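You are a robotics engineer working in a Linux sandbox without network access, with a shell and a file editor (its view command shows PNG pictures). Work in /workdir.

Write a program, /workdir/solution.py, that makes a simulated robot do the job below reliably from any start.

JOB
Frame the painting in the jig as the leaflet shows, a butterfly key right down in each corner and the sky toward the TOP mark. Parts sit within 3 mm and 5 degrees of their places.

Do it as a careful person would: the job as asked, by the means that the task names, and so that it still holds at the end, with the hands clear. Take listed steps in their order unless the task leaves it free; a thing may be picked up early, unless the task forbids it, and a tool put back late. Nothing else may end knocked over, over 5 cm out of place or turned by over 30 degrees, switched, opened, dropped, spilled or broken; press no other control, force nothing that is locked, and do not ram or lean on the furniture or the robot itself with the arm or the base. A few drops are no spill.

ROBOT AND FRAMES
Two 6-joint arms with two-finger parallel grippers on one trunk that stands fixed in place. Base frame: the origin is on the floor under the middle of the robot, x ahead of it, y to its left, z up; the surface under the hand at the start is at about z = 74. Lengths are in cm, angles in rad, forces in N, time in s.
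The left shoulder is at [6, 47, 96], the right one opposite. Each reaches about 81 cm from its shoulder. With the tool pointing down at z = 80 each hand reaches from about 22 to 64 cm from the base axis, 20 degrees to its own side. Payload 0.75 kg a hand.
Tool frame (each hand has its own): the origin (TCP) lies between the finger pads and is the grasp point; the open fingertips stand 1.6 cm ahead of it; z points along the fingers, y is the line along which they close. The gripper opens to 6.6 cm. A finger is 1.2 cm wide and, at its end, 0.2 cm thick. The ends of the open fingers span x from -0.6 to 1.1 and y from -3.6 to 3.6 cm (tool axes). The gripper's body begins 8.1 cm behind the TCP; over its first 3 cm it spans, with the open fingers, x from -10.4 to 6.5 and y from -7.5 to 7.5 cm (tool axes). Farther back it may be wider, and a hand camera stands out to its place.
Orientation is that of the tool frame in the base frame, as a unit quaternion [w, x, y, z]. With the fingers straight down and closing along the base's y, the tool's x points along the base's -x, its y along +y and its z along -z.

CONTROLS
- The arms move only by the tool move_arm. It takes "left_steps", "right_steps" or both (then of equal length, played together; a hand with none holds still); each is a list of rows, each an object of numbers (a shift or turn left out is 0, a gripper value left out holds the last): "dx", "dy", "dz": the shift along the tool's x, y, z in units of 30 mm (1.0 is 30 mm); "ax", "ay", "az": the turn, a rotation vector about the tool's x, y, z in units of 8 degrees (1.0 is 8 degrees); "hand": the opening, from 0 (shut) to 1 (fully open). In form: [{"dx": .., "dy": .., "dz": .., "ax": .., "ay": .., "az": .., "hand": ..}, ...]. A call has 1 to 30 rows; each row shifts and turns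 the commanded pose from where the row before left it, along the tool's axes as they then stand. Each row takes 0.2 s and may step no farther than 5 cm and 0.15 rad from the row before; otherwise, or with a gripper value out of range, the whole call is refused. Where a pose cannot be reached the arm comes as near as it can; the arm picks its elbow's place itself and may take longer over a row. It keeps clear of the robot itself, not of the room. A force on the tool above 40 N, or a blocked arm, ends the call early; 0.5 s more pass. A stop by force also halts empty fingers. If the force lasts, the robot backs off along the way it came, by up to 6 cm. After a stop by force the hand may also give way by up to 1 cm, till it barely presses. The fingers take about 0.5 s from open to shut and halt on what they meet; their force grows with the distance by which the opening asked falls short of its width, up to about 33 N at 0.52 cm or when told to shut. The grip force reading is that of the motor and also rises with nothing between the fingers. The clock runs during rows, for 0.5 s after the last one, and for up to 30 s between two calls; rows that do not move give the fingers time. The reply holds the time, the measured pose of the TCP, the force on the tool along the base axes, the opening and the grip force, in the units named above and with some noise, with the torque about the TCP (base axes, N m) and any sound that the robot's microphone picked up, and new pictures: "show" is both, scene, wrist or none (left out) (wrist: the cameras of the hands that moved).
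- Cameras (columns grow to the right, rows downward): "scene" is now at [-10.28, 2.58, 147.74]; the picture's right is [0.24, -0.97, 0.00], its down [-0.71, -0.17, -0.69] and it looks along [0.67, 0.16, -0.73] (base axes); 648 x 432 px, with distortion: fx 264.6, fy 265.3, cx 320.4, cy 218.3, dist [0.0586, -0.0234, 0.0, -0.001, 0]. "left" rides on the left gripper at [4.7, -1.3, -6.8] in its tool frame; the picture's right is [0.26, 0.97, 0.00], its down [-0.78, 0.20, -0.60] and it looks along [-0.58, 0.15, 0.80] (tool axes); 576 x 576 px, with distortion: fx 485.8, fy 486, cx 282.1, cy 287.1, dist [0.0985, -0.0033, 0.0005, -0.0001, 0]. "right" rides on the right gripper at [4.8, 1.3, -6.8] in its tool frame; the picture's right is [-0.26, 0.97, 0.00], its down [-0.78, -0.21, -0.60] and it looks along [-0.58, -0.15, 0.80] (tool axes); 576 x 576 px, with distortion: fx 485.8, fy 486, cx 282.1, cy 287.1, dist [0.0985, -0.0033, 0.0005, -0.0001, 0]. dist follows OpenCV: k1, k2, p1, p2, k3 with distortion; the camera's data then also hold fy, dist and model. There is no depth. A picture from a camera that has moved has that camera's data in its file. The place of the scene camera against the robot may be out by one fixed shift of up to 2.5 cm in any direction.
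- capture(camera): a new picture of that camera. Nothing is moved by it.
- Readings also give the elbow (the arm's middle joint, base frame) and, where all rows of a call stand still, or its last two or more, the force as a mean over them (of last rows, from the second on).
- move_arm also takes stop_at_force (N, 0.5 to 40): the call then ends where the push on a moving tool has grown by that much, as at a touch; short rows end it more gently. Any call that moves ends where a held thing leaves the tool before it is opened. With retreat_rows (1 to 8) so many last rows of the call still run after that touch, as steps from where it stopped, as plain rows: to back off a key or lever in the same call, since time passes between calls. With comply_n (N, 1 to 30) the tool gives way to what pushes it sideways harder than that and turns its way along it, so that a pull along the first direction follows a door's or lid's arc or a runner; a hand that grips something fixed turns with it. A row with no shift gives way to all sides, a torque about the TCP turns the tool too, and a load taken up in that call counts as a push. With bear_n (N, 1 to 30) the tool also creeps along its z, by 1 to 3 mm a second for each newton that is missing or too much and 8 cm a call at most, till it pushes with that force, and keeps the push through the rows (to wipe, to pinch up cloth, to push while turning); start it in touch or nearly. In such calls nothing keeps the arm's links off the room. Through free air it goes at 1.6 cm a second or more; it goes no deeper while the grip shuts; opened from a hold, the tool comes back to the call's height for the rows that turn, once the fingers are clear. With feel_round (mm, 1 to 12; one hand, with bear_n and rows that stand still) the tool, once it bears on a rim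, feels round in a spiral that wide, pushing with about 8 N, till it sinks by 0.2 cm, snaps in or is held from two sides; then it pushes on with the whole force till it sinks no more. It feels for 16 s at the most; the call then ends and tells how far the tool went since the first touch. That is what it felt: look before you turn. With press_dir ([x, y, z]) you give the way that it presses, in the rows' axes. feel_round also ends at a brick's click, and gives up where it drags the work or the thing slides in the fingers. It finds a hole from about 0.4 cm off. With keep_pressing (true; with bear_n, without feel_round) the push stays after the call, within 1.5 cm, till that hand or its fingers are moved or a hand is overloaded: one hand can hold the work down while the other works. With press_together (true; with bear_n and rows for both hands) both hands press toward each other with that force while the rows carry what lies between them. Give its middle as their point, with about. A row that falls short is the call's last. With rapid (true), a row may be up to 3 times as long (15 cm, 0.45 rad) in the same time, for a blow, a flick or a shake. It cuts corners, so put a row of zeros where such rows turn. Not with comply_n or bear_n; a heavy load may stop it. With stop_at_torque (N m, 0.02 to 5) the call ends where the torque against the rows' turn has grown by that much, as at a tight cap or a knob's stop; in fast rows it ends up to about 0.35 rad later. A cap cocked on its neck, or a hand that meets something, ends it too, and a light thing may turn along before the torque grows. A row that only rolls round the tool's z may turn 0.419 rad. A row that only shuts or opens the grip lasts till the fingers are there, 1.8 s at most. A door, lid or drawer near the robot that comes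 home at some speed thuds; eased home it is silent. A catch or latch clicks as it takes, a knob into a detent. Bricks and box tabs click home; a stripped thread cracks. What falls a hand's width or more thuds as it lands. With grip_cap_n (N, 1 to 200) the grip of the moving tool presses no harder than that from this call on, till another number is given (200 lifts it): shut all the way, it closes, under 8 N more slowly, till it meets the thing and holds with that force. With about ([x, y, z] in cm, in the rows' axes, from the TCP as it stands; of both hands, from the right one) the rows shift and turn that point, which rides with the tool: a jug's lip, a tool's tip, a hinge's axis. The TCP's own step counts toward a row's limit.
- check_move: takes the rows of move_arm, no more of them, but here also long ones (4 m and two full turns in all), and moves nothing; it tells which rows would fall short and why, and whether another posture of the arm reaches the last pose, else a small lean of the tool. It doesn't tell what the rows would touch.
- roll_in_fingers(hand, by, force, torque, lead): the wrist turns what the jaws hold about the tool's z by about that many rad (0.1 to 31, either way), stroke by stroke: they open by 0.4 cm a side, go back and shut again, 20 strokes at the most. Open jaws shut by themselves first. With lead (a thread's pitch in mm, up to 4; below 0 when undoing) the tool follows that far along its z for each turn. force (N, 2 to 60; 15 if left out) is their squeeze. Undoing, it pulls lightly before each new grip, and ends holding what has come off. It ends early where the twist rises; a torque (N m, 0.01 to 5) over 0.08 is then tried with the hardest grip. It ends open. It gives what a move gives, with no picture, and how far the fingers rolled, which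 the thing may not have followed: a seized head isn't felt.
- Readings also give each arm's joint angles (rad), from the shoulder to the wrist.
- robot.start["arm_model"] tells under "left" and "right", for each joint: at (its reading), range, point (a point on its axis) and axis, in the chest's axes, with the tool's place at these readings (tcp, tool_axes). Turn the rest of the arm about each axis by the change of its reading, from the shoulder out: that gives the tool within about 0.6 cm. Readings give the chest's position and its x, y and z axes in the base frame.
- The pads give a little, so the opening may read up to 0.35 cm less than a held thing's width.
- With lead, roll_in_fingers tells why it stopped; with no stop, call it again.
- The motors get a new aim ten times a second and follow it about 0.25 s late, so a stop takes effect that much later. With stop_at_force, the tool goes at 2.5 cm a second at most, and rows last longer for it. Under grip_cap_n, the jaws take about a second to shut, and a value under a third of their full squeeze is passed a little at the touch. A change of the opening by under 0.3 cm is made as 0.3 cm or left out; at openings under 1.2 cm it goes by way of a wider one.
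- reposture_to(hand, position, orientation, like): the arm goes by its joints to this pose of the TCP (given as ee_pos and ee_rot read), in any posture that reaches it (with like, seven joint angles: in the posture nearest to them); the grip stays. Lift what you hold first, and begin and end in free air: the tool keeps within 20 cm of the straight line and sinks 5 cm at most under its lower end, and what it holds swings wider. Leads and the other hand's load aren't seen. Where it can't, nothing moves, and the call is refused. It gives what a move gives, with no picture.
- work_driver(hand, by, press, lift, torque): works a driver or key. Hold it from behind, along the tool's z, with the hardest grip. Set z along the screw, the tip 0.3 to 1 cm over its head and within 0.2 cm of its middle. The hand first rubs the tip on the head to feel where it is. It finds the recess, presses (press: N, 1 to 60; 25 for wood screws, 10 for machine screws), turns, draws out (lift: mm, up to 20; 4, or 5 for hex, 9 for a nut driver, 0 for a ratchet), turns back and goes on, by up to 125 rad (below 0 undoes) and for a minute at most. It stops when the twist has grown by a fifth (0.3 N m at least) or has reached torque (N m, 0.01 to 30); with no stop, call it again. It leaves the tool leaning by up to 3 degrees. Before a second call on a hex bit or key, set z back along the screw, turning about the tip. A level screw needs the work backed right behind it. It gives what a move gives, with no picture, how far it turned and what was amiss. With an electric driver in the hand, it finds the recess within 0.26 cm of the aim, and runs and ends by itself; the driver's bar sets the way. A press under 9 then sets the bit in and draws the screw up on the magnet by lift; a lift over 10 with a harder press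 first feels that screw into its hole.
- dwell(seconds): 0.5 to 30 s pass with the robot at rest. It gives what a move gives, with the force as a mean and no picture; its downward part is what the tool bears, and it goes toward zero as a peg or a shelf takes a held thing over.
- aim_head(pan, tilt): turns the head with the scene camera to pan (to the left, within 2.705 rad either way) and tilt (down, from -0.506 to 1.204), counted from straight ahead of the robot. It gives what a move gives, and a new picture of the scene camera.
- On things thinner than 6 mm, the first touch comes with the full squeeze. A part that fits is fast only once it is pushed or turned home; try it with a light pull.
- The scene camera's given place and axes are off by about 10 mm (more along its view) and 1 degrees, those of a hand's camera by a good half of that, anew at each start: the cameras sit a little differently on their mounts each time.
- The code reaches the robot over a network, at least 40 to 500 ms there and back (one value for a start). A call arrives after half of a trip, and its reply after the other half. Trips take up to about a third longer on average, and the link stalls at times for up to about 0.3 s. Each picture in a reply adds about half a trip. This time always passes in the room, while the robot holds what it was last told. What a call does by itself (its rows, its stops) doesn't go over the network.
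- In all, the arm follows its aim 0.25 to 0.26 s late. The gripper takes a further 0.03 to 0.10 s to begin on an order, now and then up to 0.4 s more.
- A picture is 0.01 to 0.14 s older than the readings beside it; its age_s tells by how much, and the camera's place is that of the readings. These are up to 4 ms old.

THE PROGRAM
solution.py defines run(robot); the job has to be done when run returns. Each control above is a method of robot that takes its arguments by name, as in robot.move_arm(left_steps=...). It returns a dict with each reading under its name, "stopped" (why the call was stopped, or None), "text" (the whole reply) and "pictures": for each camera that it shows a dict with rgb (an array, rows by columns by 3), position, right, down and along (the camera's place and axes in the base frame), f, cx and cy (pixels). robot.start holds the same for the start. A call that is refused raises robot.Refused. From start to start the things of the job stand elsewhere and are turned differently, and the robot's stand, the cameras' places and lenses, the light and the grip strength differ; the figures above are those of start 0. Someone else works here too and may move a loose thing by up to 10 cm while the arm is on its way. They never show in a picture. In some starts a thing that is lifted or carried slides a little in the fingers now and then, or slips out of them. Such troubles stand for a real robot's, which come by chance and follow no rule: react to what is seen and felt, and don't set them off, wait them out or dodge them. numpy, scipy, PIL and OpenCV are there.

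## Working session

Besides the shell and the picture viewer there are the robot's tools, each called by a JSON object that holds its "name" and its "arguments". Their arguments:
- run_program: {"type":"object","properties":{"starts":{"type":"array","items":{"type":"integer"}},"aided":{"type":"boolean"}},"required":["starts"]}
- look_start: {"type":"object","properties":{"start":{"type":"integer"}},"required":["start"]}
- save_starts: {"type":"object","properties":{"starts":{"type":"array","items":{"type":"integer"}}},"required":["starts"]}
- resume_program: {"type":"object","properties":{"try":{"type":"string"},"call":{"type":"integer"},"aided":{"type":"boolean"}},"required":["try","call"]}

Start 0 reads:
clock: 0.0
left_ee_pos: [37.36, 28.86, 106.62]
left_ee_rot: [-0.008, 0.0, 1.0, 0.004]
left_contact_force: [-0.7, -0.1, -0.5]
left_ft_torque: [0.0, -0.02, 0.01]
left_finger_gap: 6.59
left_finger_force: 0.1
left_joint angles: [0.524, 0.023, 0.0, 1.524, 0.0, 1.614, 0.524]
left_elbow: [11.71, 43.69, 125.92]
right_ee_pos: [34.95, -3.85, 98.42]
right_ee_rot: [-0.007, -0.004, 1.0, -0.011]
right_contact_force: [0.5, -0.2, 0.3]
right_ft_torque: [-0.02, -0.01, 0.01]
right_finger_gap: 6.59
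right_finger_force: 0.1
right_joint angles: [0.979, 0.63, 0.0, 0.887, 0.002, 1.651, 0.972]
right_elbow: [18.5, -28.3, 116.69]
chest position: [0.0, -0.01, 95.98]
chest axes: [[1.0, 0.0, 0.0], [0.0, 1.0, 0.0], [0.0, 0.0, 1.0]]
head pan, tilt: [0.243, 0.815]
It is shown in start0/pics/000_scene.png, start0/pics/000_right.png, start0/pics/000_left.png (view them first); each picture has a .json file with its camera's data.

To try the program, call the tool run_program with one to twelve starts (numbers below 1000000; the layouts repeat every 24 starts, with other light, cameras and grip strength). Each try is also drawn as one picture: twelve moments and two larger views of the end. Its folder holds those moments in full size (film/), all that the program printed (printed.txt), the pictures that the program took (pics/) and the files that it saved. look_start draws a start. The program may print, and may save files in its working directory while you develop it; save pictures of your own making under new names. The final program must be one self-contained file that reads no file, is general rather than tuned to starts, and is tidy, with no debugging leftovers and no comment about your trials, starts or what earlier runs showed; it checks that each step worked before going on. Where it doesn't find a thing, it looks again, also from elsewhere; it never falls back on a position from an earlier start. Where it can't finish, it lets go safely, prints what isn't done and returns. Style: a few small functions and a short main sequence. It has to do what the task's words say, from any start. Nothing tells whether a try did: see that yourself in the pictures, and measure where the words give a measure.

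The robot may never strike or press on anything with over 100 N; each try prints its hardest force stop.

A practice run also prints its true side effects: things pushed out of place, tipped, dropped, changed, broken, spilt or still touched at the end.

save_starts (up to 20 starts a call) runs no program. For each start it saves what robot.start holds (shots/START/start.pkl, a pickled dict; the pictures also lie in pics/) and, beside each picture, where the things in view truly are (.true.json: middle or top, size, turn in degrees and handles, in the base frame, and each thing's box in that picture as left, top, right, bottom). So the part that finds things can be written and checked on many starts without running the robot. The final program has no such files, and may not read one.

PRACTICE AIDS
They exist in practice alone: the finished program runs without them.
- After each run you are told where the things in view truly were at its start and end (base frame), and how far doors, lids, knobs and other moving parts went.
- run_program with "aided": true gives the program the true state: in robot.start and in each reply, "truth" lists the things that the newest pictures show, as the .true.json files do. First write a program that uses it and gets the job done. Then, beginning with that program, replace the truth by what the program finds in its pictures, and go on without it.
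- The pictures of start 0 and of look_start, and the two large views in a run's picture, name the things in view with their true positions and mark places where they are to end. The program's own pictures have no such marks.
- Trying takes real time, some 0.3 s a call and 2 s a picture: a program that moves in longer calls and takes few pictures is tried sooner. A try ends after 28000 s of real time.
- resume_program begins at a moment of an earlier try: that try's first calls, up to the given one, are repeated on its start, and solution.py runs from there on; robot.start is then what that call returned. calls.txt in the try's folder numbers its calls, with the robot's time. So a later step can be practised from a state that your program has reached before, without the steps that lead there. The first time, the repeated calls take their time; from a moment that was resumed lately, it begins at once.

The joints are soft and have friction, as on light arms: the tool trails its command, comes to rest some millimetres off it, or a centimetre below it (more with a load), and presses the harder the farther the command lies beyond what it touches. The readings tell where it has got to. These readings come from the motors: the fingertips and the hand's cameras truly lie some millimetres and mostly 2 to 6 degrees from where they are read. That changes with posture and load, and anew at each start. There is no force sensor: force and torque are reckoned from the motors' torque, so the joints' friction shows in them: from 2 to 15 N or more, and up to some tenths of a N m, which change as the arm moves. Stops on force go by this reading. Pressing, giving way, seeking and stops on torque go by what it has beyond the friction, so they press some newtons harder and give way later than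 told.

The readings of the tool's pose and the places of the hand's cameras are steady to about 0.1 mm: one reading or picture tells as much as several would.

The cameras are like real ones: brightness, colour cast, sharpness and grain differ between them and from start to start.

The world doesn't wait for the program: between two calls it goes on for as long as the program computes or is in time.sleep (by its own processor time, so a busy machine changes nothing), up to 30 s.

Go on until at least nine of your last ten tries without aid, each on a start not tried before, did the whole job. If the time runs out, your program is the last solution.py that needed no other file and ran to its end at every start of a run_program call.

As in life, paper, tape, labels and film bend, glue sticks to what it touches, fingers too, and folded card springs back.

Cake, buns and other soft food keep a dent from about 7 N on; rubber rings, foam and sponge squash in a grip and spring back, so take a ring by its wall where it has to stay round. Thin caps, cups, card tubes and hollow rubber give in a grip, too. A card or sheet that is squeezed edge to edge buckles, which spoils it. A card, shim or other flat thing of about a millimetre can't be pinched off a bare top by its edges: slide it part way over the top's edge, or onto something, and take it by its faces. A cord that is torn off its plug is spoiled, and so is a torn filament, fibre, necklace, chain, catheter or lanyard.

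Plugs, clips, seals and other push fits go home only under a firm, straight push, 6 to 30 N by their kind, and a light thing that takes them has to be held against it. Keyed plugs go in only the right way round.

```bash
cd /workdir; ls -laR . | head -50; for f in start0/pics/*.json; do echo $f; cat $f; echo; done; nproc; free -g; python3 -c "import cv2, numpy, scipy; print(cv2.__version__, numpy.__version__, scipy.__version__)"
```

```text
.:
total 16
drwxr-xr-x  4 agent agent 4096 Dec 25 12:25 .
drwxr-xr-x 22 root  root  4096 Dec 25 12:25 ..
drwxr-xr-x  2 agent agent 4096 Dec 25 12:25 pics
drwxr-xr-x  3 agent agent 4096 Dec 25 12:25 start0

./pics:
total 8
drwxr-xr-x 2 agent agent 4096 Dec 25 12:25 .
drwxr-xr-x 4 agent agent 4096 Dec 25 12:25 ..

./start0:
total 12
drwxr-xr-x 3 agent agent 4096 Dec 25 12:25 .
drwxr-xr-x 4 agent agent 4096 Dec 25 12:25 ..
drwxr-xr-x 2 agent agent 4096 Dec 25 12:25 pics

./start0/pics:
total 1224
drwxr-xr-x 2 agent agent   4096 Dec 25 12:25 .
drwxr-xr-x 3 agent agent   4096 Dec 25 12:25 ..
-rw-r--r-- 1 agent agent    274 Jan  1  1970 000_left.json
-rw-r--r-- 1 agent agent 445455 Jan  1  1970 000_left.png
-rw-r--r-- 1 agent agent    277 Jan  1  1970 000_right.json
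-rw-r--r-- 1 agent agent 352814 Jan  1  1970 000_right.png
-rw-r--r-- 1 agent agent    271 Jan  1  1970 000_scene.json
-rw-r--r-- 1 agent agent 426166 Jan  1  1970 000_scene.png
start0/pics/000_left.json
{"position": [32.69, 27.55, 113.54], "right": [-0.2554, 0.9668, 0.0117], "down": [0.7852, 0.2003, 0.586], "along": [0.5642, 0.1588, -0.8102], "f": 485.8, "cx": 282.1, "cy": 287.1, "fy": 486.0, "dist": [0.0985, -0.0033, 0.0005, -0.0001, 0], "model": "radial", "age_s": 0.085}
start0/pics/000_right.json
{"position": [30.24, -2.53, 105.26], "right": [0.2487, 0.9683, -0.0244], "down": [0.7852, -0.1868, 0.5904], "along": [0.5671, -0.1659, -0.8068], "f": 485.8, "cx": 282.1, "cy": 287.1, "fy": 486.0, "dist": [0.0985, -0.0033, 0.0005, -0.0001, 0], "model": "radial", "age_s": 0.095}
start0/pics/000_scene.json
{"position": [-10.28, 2.58, 147.74], "right": [0.2401, -0.9707, 0.0], "down": [-0.7068, -0.1748, -0.6855], "along": [0.6654, 0.1646, -0.7281], "f": 264.6, "cx": 320.4, "cy": 218.3, "fy": 265.3, "dist": [0.0586, -0.0234, 0.0, -0.001, 0], "model": "radial", "age_s": 0.087}
2
               total        used        free      shared  buff/cache   available
Mem:               3           0           3           0           0           3
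Swap:              0           0           0
4.12.0 2.3.5 1.16.1
```

View /workdir/start0/pics/000_scene.png

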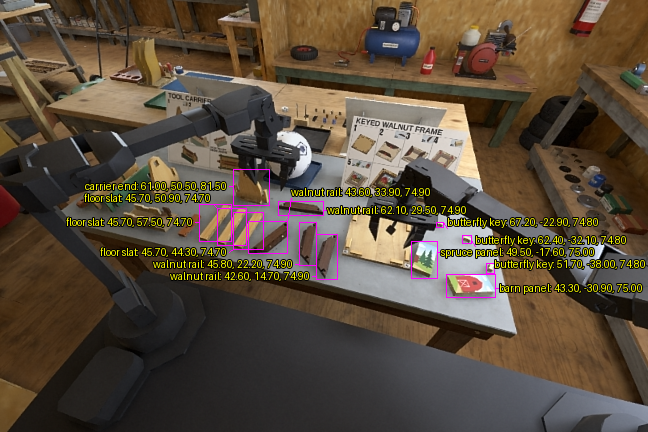

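View /workdir/start0/pics/000_right.png

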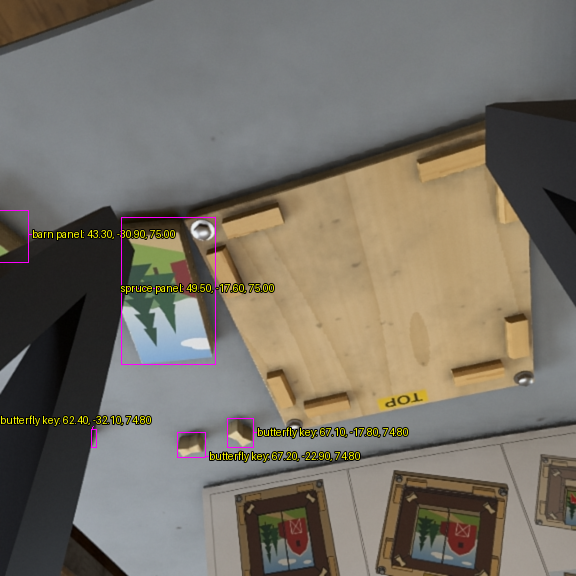

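View /workdir/start0/pics/000_left.png

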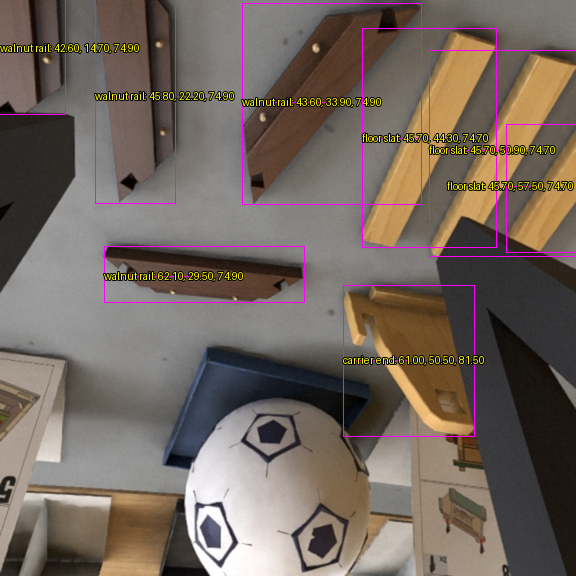

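{"name": "save_starts", "arguments": {"starts": [0,1,2,3,4,5,6,7,8,9,10,11]}}

```text
shots/0: start.pkl, pics/000_scene.true.json, pics/000_right.true.json, pics/000_left.true.json
shots/1: start.pkl, pics/000_scene.true.json, pics/000_right.true.json, pics/000_left.true.json
shots/2: start.pkl, pics/000_scene.true.json, pics/000_right.true.json, pics/000_left.true.json
shots/3: start.pkl, pics/000_scene.true.json, pics/000_right.true.json, pics/000_left.true.json
shots/4: start.pkl, pics/000_scene.true.json, pics/000_right.true.json, pics/000_left.true.json
shots/5: start.pkl, pics/000_scene.true.json, pics/000_right.true.json, pics/000_left.true.json
shots/6: start.pkl, pics/000_scene.true.json, pics/000_right.true.json, pics/000_left.true.json
shots/7: start.pkl, pics/000_scene.true.json, pics/000_right.true.json, pics/000_left.true.json
shots/8: start.pkl, pics/000_scene.true.json, pics/000_right.true.json, pics/000_left.true.json
shots/9: start.pkl, pics/000_scene.true.json, pics/000_right.true.json, pics/000_left.true.json
shots/10: start.pkl, pics/000_scene.true.json, pics/000_right.true.json, pics/000_left.true.json
shots/11: start.pkl, pics/000_scene.true.json, pics/000_right.true.json, pics/000_left.true.json
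```

{"name": "look_start", "arguments": {"start": 1}}

```text
clock: 0.0
left_ee_pos: [40.53, 27.71, 105.36]
left_ee_rot: [-0.009, 0.001, 1.0, 0.005]
left_contact_force: [-0.7, -0.1, 0.1]
left_ft_torque: [-0.01, -0.03, 0.01]
left_finger_gap: 6.6
left_finger_force: 0.0
left_joint angles: [0.51, 0.136, 0.0, 1.422, 0.0, 1.606, 0.506]
left_elbow: [14.71, 42.11, 124.9]
right_ee_pos: [28.27, -5.58, 106.76]
right_ee_rot: [-0.005, -0.004, 1.0, -0.009]
right_contact_force: [0.1, -0.1, -1.0]
right_ft_torque: [-0.02, -0.02, 0.01]
right_finger_gap: 6.6
right_finger_force: 0.0
right_joint angles: [1.077, 0.438, 0.0, 0.929, 0.002, 1.798, 1.07]
right_elbow: [14.61, -31.11, 120.6]
chest position: [0.0, 0.01, 95.99]
chest axes: [[1.0, 0.0, 0.0], [0.0, 1.0, 0.0], [0.0, 0.0, 1.0]]
head pan, tilt: [0.112, 1.068]
pictures: runs/002_start1/pics/000_scene.png, runs/002_start1/pics/000_right.png, runs/002_start1/pics/000_left.png
```

```bash
cd /workdir; ls -R shots/0 runs; cat shots/0/pics/000_scene.true.json; echo; python3 -c "
import pickle
d=pickle.load(open('shots/0/start.pkl','rb'))
for k,v in d.items():
    if k=='pictures':
        for c,p in v.items(): print(c,{a:(b if a!='rgb' else b.shape) for a,b in p.items()})
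    else: print(k,repr(v))
"
```

```text
runs:
002_start1

runs/002_start1:
pics

runs/002_start1/pics:
000_left.json
000_left.png
000_right.json
000_right.png
000_scene.json
000_scene.png

shots/0:
pics
start.pkl

shots/0/pics:
000_left.json
000_left.png
000_left.true.json
000_right.json
000_right.png
000_right.true.json
000_scene.json
000_scene.png
000_scene.true.json
{"time_s": 0.0, "things": [{"name": "walnut rail", "centre": [42.6, 14.7, 74.9], "size": [18.1, 4.3, 1.8], "yaw": 0.0, "tilt": 0, "foot_top_z": [74.0, 75.8], "box": [316, 234, 337, 279]}, {"name": "butterfly key", "centre": [67.1, -17.8, 74.8], "size": [2.2, 1.3, 1.6], "yaw": -158.0, "tilt": 0, "foot_top_z": [74.0, 75.6]}, {"name": "walnut rail", "centre": [45.8, 22.2, 74.9], "size": [18.1, 4.3, 1.8], "yaw": 8.0, "tilt": 0, "foot_top_z": [74.0, 75.8], "box": [299, 222, 316, 265]}, {"name": "butterfly key", "centre": [67.2, -22.9, 74.8], "size": [2.2, 1.3, 1.6], "yaw": -89.0, "tilt": 0, "foot_top_z": [74.0, 75.6], "box": [436, 222, 443, 227]}, {"name": "walnut rail", "centre": [43.6, 33.9, 74.9], "size": [18.1, 4.3, 1.8], "yaw": 155.0, "tilt": 0, "foot_top_z": [74.0, 75.8], "box": [248, 221, 287, 253]}, {"name": "butterfly key", "centre": [62.4, -32.1, 74.8], "size": [2.2, 1.3, 1.6], "yaw": -107.0, "tilt": 0, "foot_top_z": [74.0, 75.6], "box": [462, 235, 471, 243]}, {"name": "walnut rail", "centre": [62.1, 29.5, 74.9], "size": [18.1, 4.3, 1.8], "yaw": -85.0, "tilt": 0, "foot_top_z": [74.0, 75.8], "box": [278, 201, 323, 215]}, {"name": "butterfly key", "centre": [51.7, -38.0, 74.8], "size": [2.2, 1.3, 1.6], "yaw": -20.0, "tilt": 0, "foot_top_z": [74.0, 75.6], "box": [486, 263, 494, 273]}, {"name": "barn panel", "centre": [43.3, -30.9, 75.0], "size": [5.8, 11.9, 2.0], "yaw": -162.0, "tilt": 0, "foot_top_z":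 [74.0, 76.0], "box": [446, 274, 495, 297]}, {"name": "spruce panel", "centre": [49.5, -17.6, 75.0], "size": [5.8, 11.9, 2.0], "yaw": -101.0, "tilt": 0, "foot_top_z": [74.0, 76.0], "box": [411, 241, 437, 278]}, {"name": "floor slat", "centre": [45.7, 44.3, 74.7], "size": [17.1, 3.0, 1.4], "yaw": -1.0, "tilt": 0, "foot_top_z": [74.0, 75.4], "box": [233, 212, 263, 249]}, {"name": "floor slat", "centre": [45.7, 50.9, 74.7], "size": [17.1, 3.0, 1.4], "yaw": 1.0, "tilt": 0, "foot_top_z": [74.0, 75.4], "box": [217, 208, 246, 245]}, {"name": "carrier end", "centre": [61.0, 50.5, 81.5], "size": [2.8, 13.6, 15.0], "yaw": -180.0, "tilt": 0, "foot_top_z": [74.0, 89.0], "box": [233, 169, 269, 205]}, {"name": "floor slat", "centre": [45.7, 57.5, 74.7], "size": [17.1, 3.0, 1.4], "yaw": 0.0, "tilt": 0, "foot_top_z": [74.0, 75.4], "box": [199, 204, 231, 241]}]}
stopped None
text 'clock: 0.0\nleft_ee_pos: [37.36, 28.86, 106.62]\nleft_ee_rot: [-0.008, 0.0, 1.0, 0.004]\nleft_contact_force: [-0.7, -0.1, -0.5]\nleft_ft_torque: [0.0, -0.02, 0.01]\nleft_finger_gap: 6.59\nleft_finger_force: 0.1\nleft_joint angles: [0.524, 0.023, 0.0, 1.524, 0.0, 1.614, 0.524]\nleft_elbow: [11.71, 43.69, 125.92]\nright_ee_pos: [34.95, -3.85, 98.42]\nright_ee_rot: [-0.007, -0.004, 1.0, -0.011]\nright_contact_force: [0.5, -0.2, 0.3]\nright_ft_torque: [-0.02, -0.01, 0.01]\nright_finger_gap: 6.59\nright_finger_force: 0.1\nright_joint angles: [0.979, 0.63, 0.0, 0.887, 0.002, 1.651, 0.972]\nright_elbow: [18.5, -28.3, 116.69]\nchest position: [0.0, -0.01, 95.98]\nchest axes: [[1.0, 0.0, 0.0], [0.0, 1.0, 0.0], [0.0, 0.0, 1.0]]\nhead pan, tilt: [0.243, 0.815]'
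clock 0.0
left_ee_pos [37.36, 28.86, 106.62]
left_ee_rot [-0.008, 0.0, 1.0, 0.004]
left_contact_force [-0.7, -0.1, -0.5]
left_ft_torque [0.0, -0.02, 0.01]
left_finger_gap 6.59
left_finger_force 0.1
left_joint angles [0.524, 0.023, 0.0, 1.524, 0.0, 1.614, 0.524]
left_elbow [11.71, 43.69, 125.92]
right_ee_pos [34.95, -3.85, 98.42]
right_ee_rot [-0.007, -0.004, 1.0, -0.011]
right_contact_force [0.5, -0.2, 0.3]
right_ft_torque [-0.02, -0.01, 0.01]
right_finger_gap 6.59
right_finger_force 0.1
right_joint angles [0.979, 0.63, 0.0, 0.887, 0.002, 1.651, 0.972]
right_elbow [18.5, -28.3, 116.69]
chest position [0.0, -0.01, 95.98]
chest axes [[1.0, 0.0, 0.0], [0.0, 1.0, 0.0], [0.0, 0.0, 1.0]]
head pan, tilt [0.243, 0.815]
scene {'position': array([-10.28,   2.58, 147.74]), 'right': array([ 0.2401, -0.9707,  0.    ]), 'down': array([-0.7068, -0.1748, -0.6855]), 'along': array([ 0.6654,  0.1646, -0.7281]), 'f': 264.6, 'cx': 320.4, 'cy': 218.3, 'fy': 265.3, 'dist': array([ 0.0586, -0.0234,  0.    , -0.001 ,  0.    ]), 'model': 'radial', 'age_s': 0.087, 'rgb': (432, 648, 3)}
right {'position': array([ 30.24,  -2.53, 105.26]), 'right': array([ 0.2487,  0.9683, -0.0244]), 'down': array([ 0.7852, -0.1868,  0.5904]), 'along': array([ 0.5671, -0.1659, -0.8068]), 'f': 485.8, 'cx': 282.1, 'cy': 287.1, 'fy': 486.0, 'dist': array([ 0.0985, -0.0033,  0.0005, -0.0001,  0.    ]), 'model': 'radial', 'age_s': 0.095, 'rgb': (576, 576, 3)}
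left {'position': array([ 32.69,  27.55, 113.54]), 'right': array([-0.2554,  0.9668,  0.0117]), 'down': array([0.7852, 0.2003, 0.586 ]), 'along': array([ 0.5642,  0.1588, -0.8102]), 'f': 485.8, 'cx': 282.1, 'cy': 287.1, 'fy': 486.0, 'dist': array([ 0.0985, -0.0033,  0.0005, -0.0001,  0.    ]), 'model': 'radial', 'age_s': 0.085, 'rgb': (576, 576, 3)}
arm_model {'left': {'at': [0.5243, 0.02286, 0.0, 1.52402, 0.00052, 1.61443, 0.52308], 'range': [[-3.05433, 3.05433], [-1.81514, 1.22173], [0.0, 0.0], [0.03491, 3.10669], [-3.05433, 3.05433], [-1.8326, 2.19911], [-3.05433, 3.05433]], 'point': [[6.0, 47.0, -4.8], [6.0, 47.0, 0.0], [6.0, 47.0, 0.0], [11.75, 43.68, 29.86], [29.06, 33.67, 30.34], [37.71, 28.66, 30.58], [37.53, 28.76, 20.1]], 'axis': [[0.0, 0.0, -1.0], [0.5006, 0.8657, 0.0], [0.0, 0.0, 0.0], [0.5006, 0.8657, 0.0], [-0.8654, 0.5004, -0.024], [0.5006, 0.8657, -0.0006], [0.0173, -0.0093, 0.9998]], 'slides': [False, False, False, False, False, False, False], 'tcp': [37.37, 28.85, 10.61], 'tool_axes': [[-0.9999, 0.0003, 0.0165], [0.0005, 1.0, 0.0093], [-0.0165, 0.0093, -0.9998]]}, 'right': {'at': [0.97983, 0.62954, 0.0, 0.88698, 0.00122, 1.65038, 0.97215], 'range': [[-3.05433, 3.05433], [-1.81514, 1.22173], [0.0, 0.0], [0.03491, 3.10669], [-3.05433, 3.05433], [-1.8326, 2.19911], [-3.05433, 3.05433]], 'point': [[6.0, -47.0, -4.81], [6.0, -47.0, 0.0], [6.0, -47.0, 0.0], [18.52, -28.34, 20.74], [29.65, -11.75, 21.83], [35.21, -3.46, 22.37], [35.05, -3.67, 11.9]], 'axis': [[0.0, 0.0, 1.0], [-0.8304, 0.5571, 0.0], [0.0, 0.0, 0.0], [-0.8304, 0.5571, 0.0], [0.5563, 0.8292, 0.0543], [-0.8305, 0.5571, 0.0012], [-0.0151, -0.0203, -0.9997]], 'slides': [False, False, False, False, False, False, False], 'tcp': [34.92, -3.87, 2.4], 'tool_axes': [[-0.9999, -0.0069, 0.0145], [-0.0072,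 0.9998, -0.0202], [-0.0143, -0.0203, -0.9997]]}}
```

View /workdir/runs/002_start1/pics/000_scene.png

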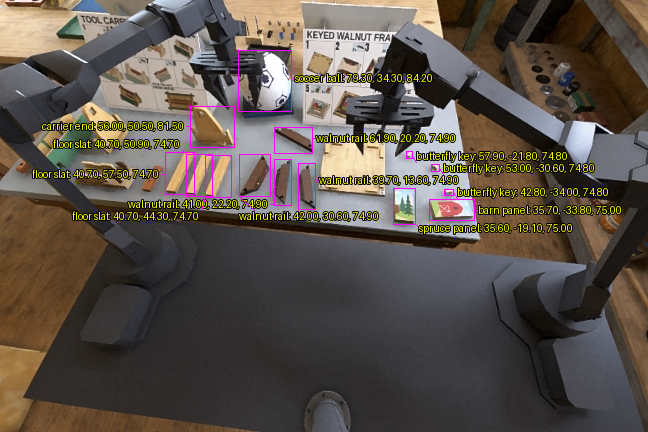

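{"name": "save_starts", "arguments": {"starts": [12,13,14,15,16,17,18,19,20,21,22,23]}}

```text
shots/12: start.pkl, pics/000_scene.true.json, pics/000_right.true.json, pics/000_left.true.json
shots/13: start.pkl, pics/000_scene.true.json, pics/000_right.true.json, pics/000_left.true.json
shots/14: start.pkl, pics/000_scene.true.json, pics/000_right.true.json, pics/000_left.true.json
shots/15: start.pkl, pics/000_scene.true.json, pics/000_right.true.json, pics/000_left.true.json
shots/16: start.pkl, pics/000_scene.true.json, pics/000_right.true.json, pics/000_left.true.json
shots/17: start.pkl, pics/000_scene.true.json, pics/000_right.true.json, pics/000_left.true.json
shots/18: start.pkl, pics/000_scene.true.json, pics/000_right.true.json, pics/000_left.true.json
shots/19: start.pkl, pics/000_scene.true.json, pics/000_right.true.json, pics/000_left.true.json
shots/20: start.pkl, pics/000_scene.true.json, pics/000_right.true.json, pics/000_left.true.json
shots/21: start.pkl, pics/000_scene.true.json, pics/000_right.true.json, pics/000_left.true.json
shots/22: start.pkl, pics/000_scene.true.json, pics/000_right.true.json, pics/000_left.true.json
shots/23: start.pkl, pics/000_scene.true.json, pics/000_right.true.json, pics/000_left.true.json
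```

```bash
cd /workdir; mkdir -p dev; cat > dev/montage.py <<'E'
import sys, cv2, numpy as np
def montage(files, cols, out, scale=1.0, labels=None):
    ims=[cv2.imread(f) if isinstance(f,str) else f for f in files]
    ims=[cv2.resize(i,None,fx=scale,fy=scale,interpolation=cv2.INTER_AREA if scale<1 else cv2.INTER_CUBIC) for i in ims]
    h=max(i.shape[0] for i in ims); w=max(i.shape[1] for i in ims)
    rows=(len(ims)+cols-1)//cols
    M=np.zeros((rows*h,cols*w,3),np.uint8)
    for k,i in enumerate(ims):
        r,c=divmod(k,cols); M[r*h:r*h+i.shape[0],c*w:c*w+i.shape[1]]=i
        if labels: cv2.putText(M,str(labels[k]),(c*w+4,r*h+16),0,0.55,(0,255,255),2)
    cv2.imwrite(out,M)
if __name__=='__main__':
    out,cols,scale=sys.argv[1],int(sys.argv[2]),float(sys.argv[3])
    fs=sys.argv[4:]
    montage(fs,cols,out,scale,[f.replace('runs/','').replace('pics/','')[-28:] for f in fs])
E
python3 dev/montage.py dev/m.png 3 1 shots/{0,1,2,3,4,5,6,7,8}/pics/000_scene.png
```

```text
(no output)
```

View /workdir/dev/m.png

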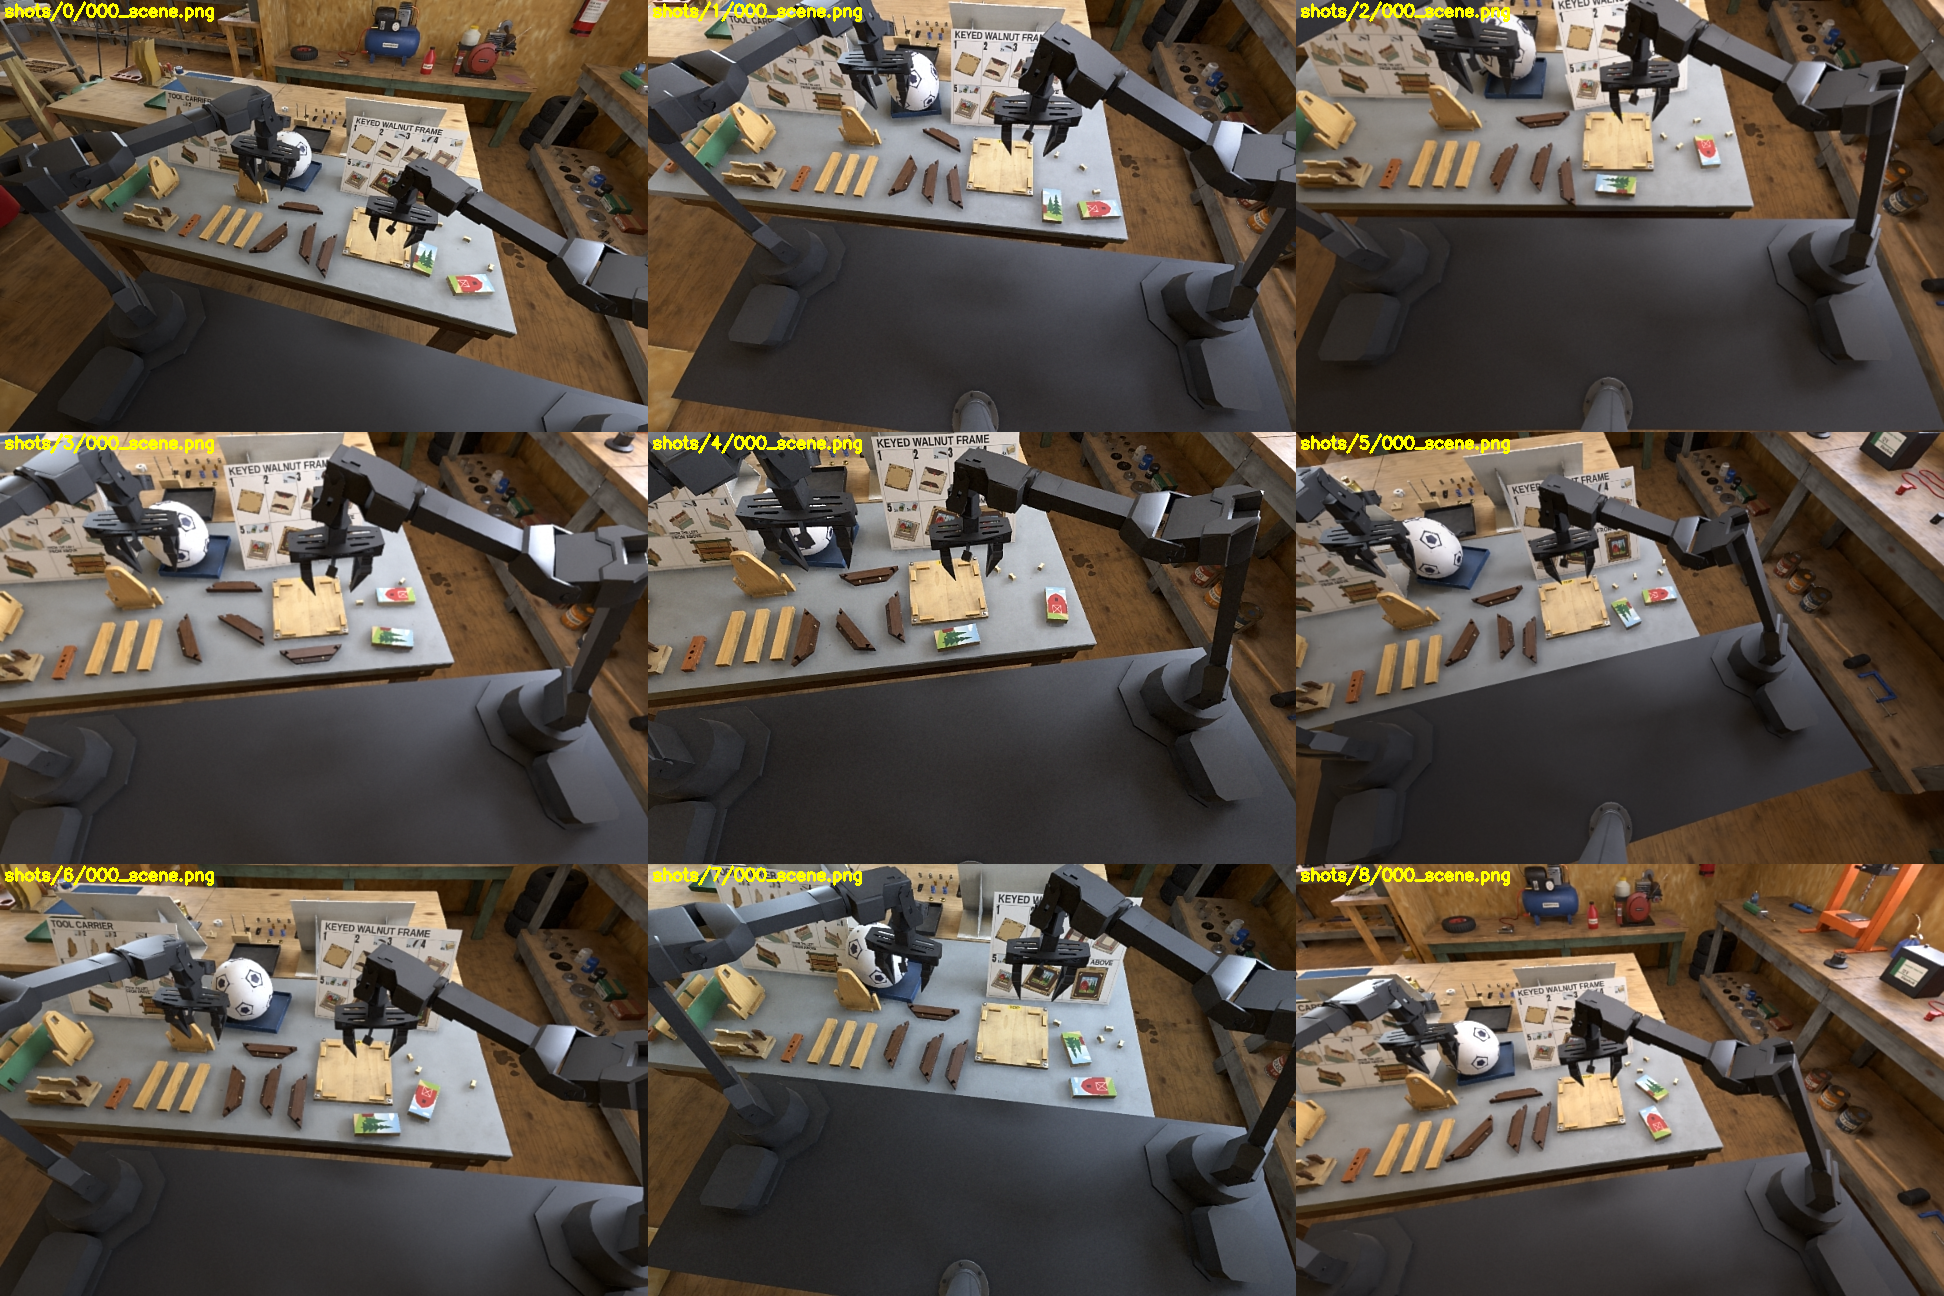

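```bash
cd /workdir; python3 - <<'E'
import json,glob,pickle
for s in range(24):
    th={}
    for c in ['scene','left','right']:
        for t in json.load(open(f'shots/{s}/pics/000_{c}.true.json'))['things']:
            th[(t['name'],tuple(t['centre']))]=t
    d=pickle.load(open(f'shots/{s}/start.pkl','rb'))
    print(s,'cam',d['pictures']['scene']['position'],d['pictures']['scene']['f'],d['pictures']['right']['f'],'L',d['left_ee_pos'],'R',d['right_ee_pos'])
    for n in ['walnut rail','butterfly key','barn panel','spruce panel']:
        print('    ',n,[(t['centre'][0],t['centre'][1],t['centre'][2],t['yaw']) for k,t in th.items() if k[0]==n])
names=set()
for f in glob.glob('shots/*/pics/*.true.json'):
    for t in json.load(open(f))['things']: names.add((t['name'],tuple(t['size'])))
print(names)
E
```

```text
0 cam [-10.28   2.58 147.74] 264.6 485.8 L [37.36, 28.86, 106.62] R [34.95, -3.85, 98.42]
     walnut rail [(42.6, 14.7, 74.9, 0.0), (45.8, 22.2, 74.9, 8.0), (43.6, 33.9, 74.9, 155.0), (62.1, 29.5, 74.9, -85.0)]
     butterfly key [(67.1, -17.8, 74.8, -158.0), (67.2, -22.9, 74.8, -89.0), (62.4, -32.1, 74.8, -107.0), (51.7, -38.0, 74.8, -20.0)]
     barn panel [(43.3, -30.9, 75.0, -162.0)]
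     spruce panel [(49.5, -17.6, 75.0, -101.0)]
1 cam [-12.3    0.94 145.29] 262.8 485.8 L [40.53, 27.71, 105.36] R [28.27, -5.58, 106.76]
     walnut rail [(39.7, 13.6, 74.9, 14.0), (41.0, 22.2, 74.9, 4.0), (42.0, 30.6, 74.9, 168.0), (61.9, 20.2, 74.9, -119.0)]
     butterfly key [(67.0, -11.6, 74.8, -171.0), (57.9, -21.8, 74.8, 162.0), (53.0, -30.6, 74.8, 45.0), (42.8, -34.0, 74.8, 106.0)]
     barn panel [(35.7, -33.8, 75.0, -171.0)]
     spruce panel [(35.6, -19.1, 75.0, -90.0)]
2 cam [-1.2620e+01  1.0000e-02  1.4501e+02] 276.3 485.8 L [34.49, 23.61, 106.83] R [34.7, -5.69, 100.42]
     walnut rail [(34.4, 13.8, 74.9, 10.0), (40.2, 22.4, 74.9, -5.0), (39.9, 33.9, 74.9, -10.0), (59.2, 23.3, 74.9, 100.0)]
     butterfly key [(48.4, -22.1, 74.8, -46.0), (52.6, -17.3, 74.8, 32.0), (59.7, -29.1, 74.8, -69.0), (53.6, -39.0, 74.8, 116.0)]
     barn panel [(46.3, -30.6, 75.0, 95.0)]
     spruce panel [(33.0, -1.3, 75.0, -5.0)]
3 cam [-12.02  -1.01 145.53] 292.3 485.8 L [39.82, 29.18, 103.99] R [28.15, -6.12, 106.96]
     walnut rail [(32.5, -1.5, 74.9, 92.0), (44.6, 17.7, 74.9, -129.0), (41.3, 34.3, 74.9, 19.0), (61.5, 21.4, 74.9, -94.0)]
     butterfly key [(62.1, -20.8, 74.8, -73.0), (59.0, -17.1, 74.8, 163.0), (50.5, -18.5, 74.8, 89.0), (58.3, -34.3, 74.8, -46.0)]
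     barn panel [(51.9, -30.3, 75.0, -4.0)]
     spruce panel [(36.0, -25.7, 75.0, 168.0)]
4 cam [-12.12  -1.06 145.46] 291.1 485.8 L [30.38, 18.23, 108.25] R [34.5, -6.78, 98.69]
     walnut rail [(42.2, 14.1, 74.9, 5.0), (38.2, 26.0, 74.9, 34.0), (38.7, 37.5, 74.9, 177.0), (58.7, 21.4, 74.9, 95.0)]
     butterfly key [(53.2, -23.1, 74.8, -153.0), (57.0, -19.0, 74.8, 30.0), (56.3, -33.2, 74.8, 140.0), (61.2, -19.6, 74.8, 128.0)]
     barn panel [(40.7, -33.7, 75.0, -101.0)]
     spruce panel [(32.9, -3.3, 75.0, -175.0)]
5 cam [-12.58  -2.13 145.25] 249.8 485.8 L [44.19, 36.3, 102.48] R [34.93, -3.73, 99.72]
     walnut rail [(35.1, 14.7, 74.9, -5.0), (39.3, 22.0, 74.9, -179.0), (39.2, 34.7, 74.9, 154.0), (55.9, 23.6, 74.9, 98.0)]
     butterfly key [(50.4, -19.1, 74.8, 33.0), (53.4, -27.8, 74.8, -8.0), (52.9, -38.0, 74.8, 24.0), (57.6, -41.0, 74.8, -19.0)]
     barn panel [(41.9, -33.7, 75.0, 177.0)]
     spruce panel [(37.4, -19.7, 75.0, 103.0)]
6 cam [-10.95   0.85 146.58] 310.2 485.8 L [40.25, 33.95, 97.62] R [34.82, -4.78, 101.05]
     walnut rail [(38.5, 13.8, 74.9, 1.0), (41.9, 22.4, 74.9, 1.0), (40.7, 32.2, 74.9, -174.0), (56.4, 25.7, 74.9, 88.0)]
     butterfly key [(51.9, -21.2, 74.8, -25.0), (56.9, -19.2, 74.8, 19.0), (65.0, -16.0, 74.8, 27.0), (47.9, -36.2, 74.8, -20.0)]
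     barn panel [(41.1, -21.9, 75.0, 70.0)]
     spruce panel [(32.1, -8.4, 75.0, -174.0)]
7 cam [-12.27   1.15 145.34] 276.8 485.8 L [36.69, 19.88, 100.44] R [34.28, -8.02, 103.03]
     walnut rail [(32.6, 9.9, 74.9, -5.0), (34.2, 18.1, 74.9, -4.0), (37.5, 30.1, 74.9, -3.0), (51.4, 20.6, 74.9, 89.0)]
     butterfly key [(52.1, -21.3, 74.8, -116.0), (47.0, -34.8, 74.8, -160.0), (51.6, -37.6, 74.8, -91.0), (45.7, -40.5, 74.8, -23.0)]
     barn panel [(28.9, -30.4, 75.0, 7.0)]
     spruce panel [(42.2, -26.6, 75.0, 104.0)]
8 cam [-10.14  -1.52 147.65] 266.0 485.8 L [45.49, 34.02, 101.38] R [34.86, -4.73, 101.89]
     walnut rail [(42.7, 14.6, 74.9, -7.0), (42.6, 22.4, 74.9, -4.0), (40.1, 34.2, 74.9, 145.0), (57.4, 23.7, 74.9, -87.0)]
     butterfly key [(67.0, -18.6, 74.8, 119.0), (68.7, -26.8, 74.8, -145.0), (62.4, -22.7, 74.8, 81.0), (54.7, -35.0, 74.8, 144.0)]
     barn panel [(37.7, -22.5, 75.0, -75.0)]
     spruce panel [(52.7, -25.1, 75.0, -58.0)]
9 cam [-10.72   1.72 146.97] 262.8 485.8 L [40.74, 34.45, 102.81] R [27.73, -7.97, 105.33]
     walnut rail [(41.7, 14.5, 74.9, 0.0), (39.4, 20.6, 74.9, 179.0), (38.4, 33.4, 74.9, 8.0), (58.1, 21.5, 74.9, -97.0)]
     butterfly key [(59.6, -18.5, 74.8, 25.0), (49.6, -25.9, 74.8, -174.0), (57.6, -33.4, 74.8, -32.0), (47.5, -36.6, 74.8, 128.0)]
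     barn panel [(35.8, -33.9, 75.0, -58.0)]
     spruce panel [(33.1, 4.2, 75.0, 34.0)]
10 cam [-10.96  -1.3  146.61] 301.6 485.8 L [31.51, 16.15, 107.69] R [32.01, -14.91, 102.29]
     walnut rail [(35.3, 3.6, 74.9, -3.0), (37.3, 14.1, 74.9, 0.0), (35.3, 24.6, 74.9, -18.0), (55.3, 20.0, 74.9, -80.0)]
     butterfly key [(63.1, -24.1, 74.8, -150.0), (45.0, -31.9, 74.8, 163.0), (51.8, -44.0, 74.8, -112.0), (59.5, -45.7, 74.8, -119.0)]
     barn panel [(36.8, -43.6, 75.0, -173.0)]
     spruce panel [(32.9, -30.4, 75.0, -115.0)]
11 cam [ -9.19   0.46 148.96] 247.9 485.8 L [42.57, 28.54, 97.3] R [28.58, -3.58, 106.22]
     walnut rail [(36.5, 10.1, 74.9, 46.0), (41.3, 22.9, 74.9, -3.0), (42.0, 32.3, 74.9, -7.0), (58.3, 28.3, 74.9, -96.0)]
     butterfly key [(61.1, -20.8, 74.8, 130.0), (65.2, -17.1, 74.8, 17.0), (64.4, -27.4, 74.8, -174.0), (68.9, -29.0, 74.8, 155.0)]
     barn panel [(37.5, -34.6, 75.0, 53.0)]
     spruce panel [(50.4, -25.3, 75.0, -165.0)]
12 cam [-10.16   2.72 147.95] 263.9 485.8 L [26.48, 40.43, 107.91] R [40.95, -55.82, 94.3]
     walnut rail [(30.1, 24.8, 74.9, 8.0), (29.5, 35.1, 74.9, 14.0), (36.3, 47.3, 74.9, 5.0), (49.0, 31.3, 74.9, -124.0)]
     butterfly key [(57.7, -1.5, 74.8, 54.0), (48.6, -18.4, 74.8, -110.0), (52.7, -7.0, 74.8, 71.0), (51.7, -26.0, 74.8, 60.0)]
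     barn panel [(32.5, -25.0, 75.0, -44.0)]
     spruce panel [(34.6, -12.6, 75.0, -102.0)]
13 cam [-11.93  -1.38 145.66] 266.4 485.8 L [42.5, 37.65, 102.02] R [28.65, -3.06, 107.31]
     walnut rail [(38.0, 14.4, 74.9, 5.0), (38.2, 23.8, 74.9, 16.0), (36.3, 35.4, 74.9, -2.0), (54.9, 25.0, 74.9, -71.0)]
     butterfly key [(54.5, -17.6, 74.8, -126.0), (63.6, -20.4, 74.8, -22.0), (61.4, -27.0, 74.8, -21.0), (55.0, -32.4, 74.8, 28.0)]
     barn panel [(45.6, -34.5, 75.0, 110.0)]
     spruce panel [(33.8, -16.1, 75.0, -163.0)]
14 cam [-10.35  -1.63 147.38] 302.1 485.8 L [35.15, 28.94, 103.9] R [28.57, -3.05, 104.32]
     walnut rail [(35.6, 19.2, 74.9, 141.0), (41.4, 37.1, 74.9, 3.0), (41.7, 30.5, 74.9, -1.0), (56.0, 16.6, 74.9, -142.0)]
     butterfly key [(66.0, -14.8, 74.8, 116.0), (64.1, -20.9, 74.8, 80.0), (56.5, -19.1, 74.8, 151.0), (76.5, -36.4, 74.8, -33.0)]
     barn panel [(48.9, -31.9, 75.0, -100.0)]
     spruce panel [(41.0, -21.6, 75.0, -69.0)]
15 cam [-1.0020e+01  3.0000e-02  1.4768e+02] 253.3 485.8 L [41.42, 41.52, 99.79] R [35.01, -1.98, 94.95]
     walnut rail [(33.8, 18.5, 74.9, -1.0), (34.4, 26.9, 74.9, -9.0), (42.7, 35.0, 74.9, -179.0), (35.6, 42.8, 74.9, -4.0)]
     butterfly key [(54.1, -15.0, 74.8, 127.0), (51.8, -22.9, 74.8, 166.0), (60.1, -25.6, 74.8, 66.0), (65.8, -23.9, 74.8, 168.0)]
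     barn panel [(37.0, -27.1, 75.0, 49.0)]
     spruce panel [(38.4, -14.4, 75.0, -94.0)]
16 cam [-12.44   1.06 145.19] 257.2 485.8 L [33.27, 25.33, 105.67] R [27.64, -8.34, 105.68]
     walnut rail [(28.0, -0.4, 74.9, 110.0), (39.6, 18.0, 74.9, 12.0), (36.6, 32.5, 74.9, -174.0), (56.7, 24.6, 74.9, -102.0)]
     butterfly key [(52.0, -18.8, 74.8, -58.0), (58.5, -26.0, 74.8, -66.0), (53.8, -29.6, 74.8, -68.0), (54.6, -36.2, 74.8, 172.0)]
     barn panel [(32.4, -31.5, 75.0, 82.0)]
     spruce panel [(35.3, -20.2, 75.0, 108.0)]
17 cam [-11.48   1.57 146.11] 322.4 485.8 L [38.99, 32.31, 101.05] R [28.49, -4.44, 106.64]
     walnut rail [(33.1, 20.0, 74.9, -7.0), (36.5, 27.7, 74.9, 0.0), (44.9, 38.9, 74.9, -5.0), (53.9, 23.9, 74.9, 86.0)]
     butterfly key [(51.1, -11.5, 74.8, -134.0), (56.7, -17.1, 74.8, -103.0), (50.3, -18.1, 74.8, 110.0), (68.1, -29.9, 74.8, 154.0)]
     barn panel [(50.9, -27.6, 75.0, 107.0)]
     spruce panel [(37.4, -14.9, 75.0, -83.0)]
18 cam [ -9.62   1.93 148.5 ] 282.1 485.8 L [30.19, 18.51, 107.71] R [34.56, -6.53, 100.0]
     walnut rail [(33.3, -2.8, 74.9, -90.0), (50.6, 25.1, 74.9, -151.0), (43.5, 38.3, 74.9, 0.0), (58.0, 13.7, 74.9, 173.0)]
     butterfly key [(67.5, -11.0, 74.8, 88.0), (47.2, -19.1, 74.8, 78.0), (41.2, -38.4, 74.8, -139.0), (59.5, -38.7, 74.8, -27.0)]
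     barn panel [(52.3, -28.2, 75.0, 90.0)]
     spruce panel [(35.0, -18.4, 75.0, 92.0)]
19 cam [-10.65   0.82 146.92] 259.4 485.8 L [38.53, 29.36, 105.54] R [28.34, -5.34, 107.26]
     walnut rail [(34.7, -0.3, 74.9, -93.0), (37.0, 21.6, 74.9, 5.0), (40.2, 33.9, 74.9, -169.0), (57.9, 21.6, 74.9, -90.0)]
     butterfly key [(63.6, -16.8, 74.8, 103.0), (61.3, -25.8, 74.8, -78.0), (53.6, -32.6, 74.8, -63.0), (68.4, -28.1, 74.8, 106.0)]
     barn panel [(38.7, -35.9, 75.0, 59.0)]
     spruce panel [(42.2, -22.7, 75.0, 178.0)]
20 cam [-12.13   1.65 145.53] 279.8 485.8 L [35.26, 22.41, 99.25] R [37.61, -64.47, 96.25]
     walnut rail [(42.4, 13.6, 74.9, -3.0), (40.6, 25.8, 74.9, 39.0), (40.2, 38.0, 74.9, 178.0), (56.9, 26.7, 74.9, -90.0)]
     butterfly key [(52.6, -17.4, 74.8, 116.0), (68.5, -15.7, 74.8, -135.0), (68.5, -20.9, 74.8, -15.0), (73.9, -38.7, 74.8, 134.0)]
     barn panel [(35.3, -35.4, 75.0, -111.0)]
     spruce panel [(43.4, -21.0, 75.0, 116.0)]
21 cam [ -9.87   0.9  147.92] 316.3 485.8 L [45.25, 32.16, 99.6] R [34.82, -4.36, 97.95]
     walnut rail [(47.1, 14.6, 74.9, -6.0), (39.5, 26.7, 74.9, -14.0), (42.0, 36.1, 74.9, -4.0), (60.1, 29.9, 74.9, -112.0)]
     butterfly key [(53.6, -19.6, 74.8, 80.0), (57.4, -22.1, 74.8, 133.0), (50.5, -25.1, 74.8, -62.0), (73.7, -33.7, 74.8, -122.0)]
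     barn panel [(35.0, -33.5, 75.0, 136.0)]
     spruce panel [(37.9, -16.6, 75.0, -118.0)]
22 cam [ -9.64   0.52 148.23] 282.6 485.8 L [34.36, 23.91, 107.88] R [34.58, -6.36, 99.28]
     walnut rail [(59.3, 28.1, 74.9, -92.0), (34.1, 19.4, 74.9, -31.0), (33.1, 32.3, 74.9, 8.0), (50.2, 22.0, 74.9, -97.0)]
     butterfly key [(56.7, -17.8, 74.8, 80.0), (54.2, -26.4, 74.8, 142.0), (45.2, -23.6, 74.8, 177.0), (48.8, -39.9, 74.8, -104.0)]
     barn panel [(64.1, -31.7, 75.0, -179.0)]
     spruce panel [(37.1, -22.0, 75.0, -4.0)]
23 cam [-10.94  -1.66 146.69] 285.8 485.8 L [35.93, 21.31, 100.16] R [34.25, -8.09, 103.52]
     walnut rail [(43.1, 14.4, 74.9, 172.0), (49.7, 22.5, 74.9, -5.0), (46.0, 30.6, 74.9, 1.0), (66.9, 25.1, 74.9, -91.0)]
     butterfly key [(65.1, -19.2, 74.8, -92.0), (69.2, -24.4, 74.8, 152.0), (63.9, -34.6, 74.8, -36.0), (57.4, -30.8, 74.8, 87.0)]
     barn panel [(39.6, -29.5, 75.0, -27.0)]
     spruce panel [(37.7, -5.9, 75.0, 171.0)]
{('soccer ball', (19.6, 19.6, 19.6)), ('bit holder', (10.0, 2.4, 1.6)), ('walnut rail', (18.1, 4.3, 1.8)), ('carrier end', (2.8, 13.6, 15.0)), ('floor slat', (17.1, 3.0, 1.4)), ('barn panel', (5.8, 11.9, 2.0)), ('spruce panel', (5.8, 11.9, 2.0)), ('blue bench tray', (20.0, 20.0, 2.2)), ('frame leaflet', (42.0, 19.3, 26.5)), ('butterfly key', (2.2, 1.3, 1.6))}
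```

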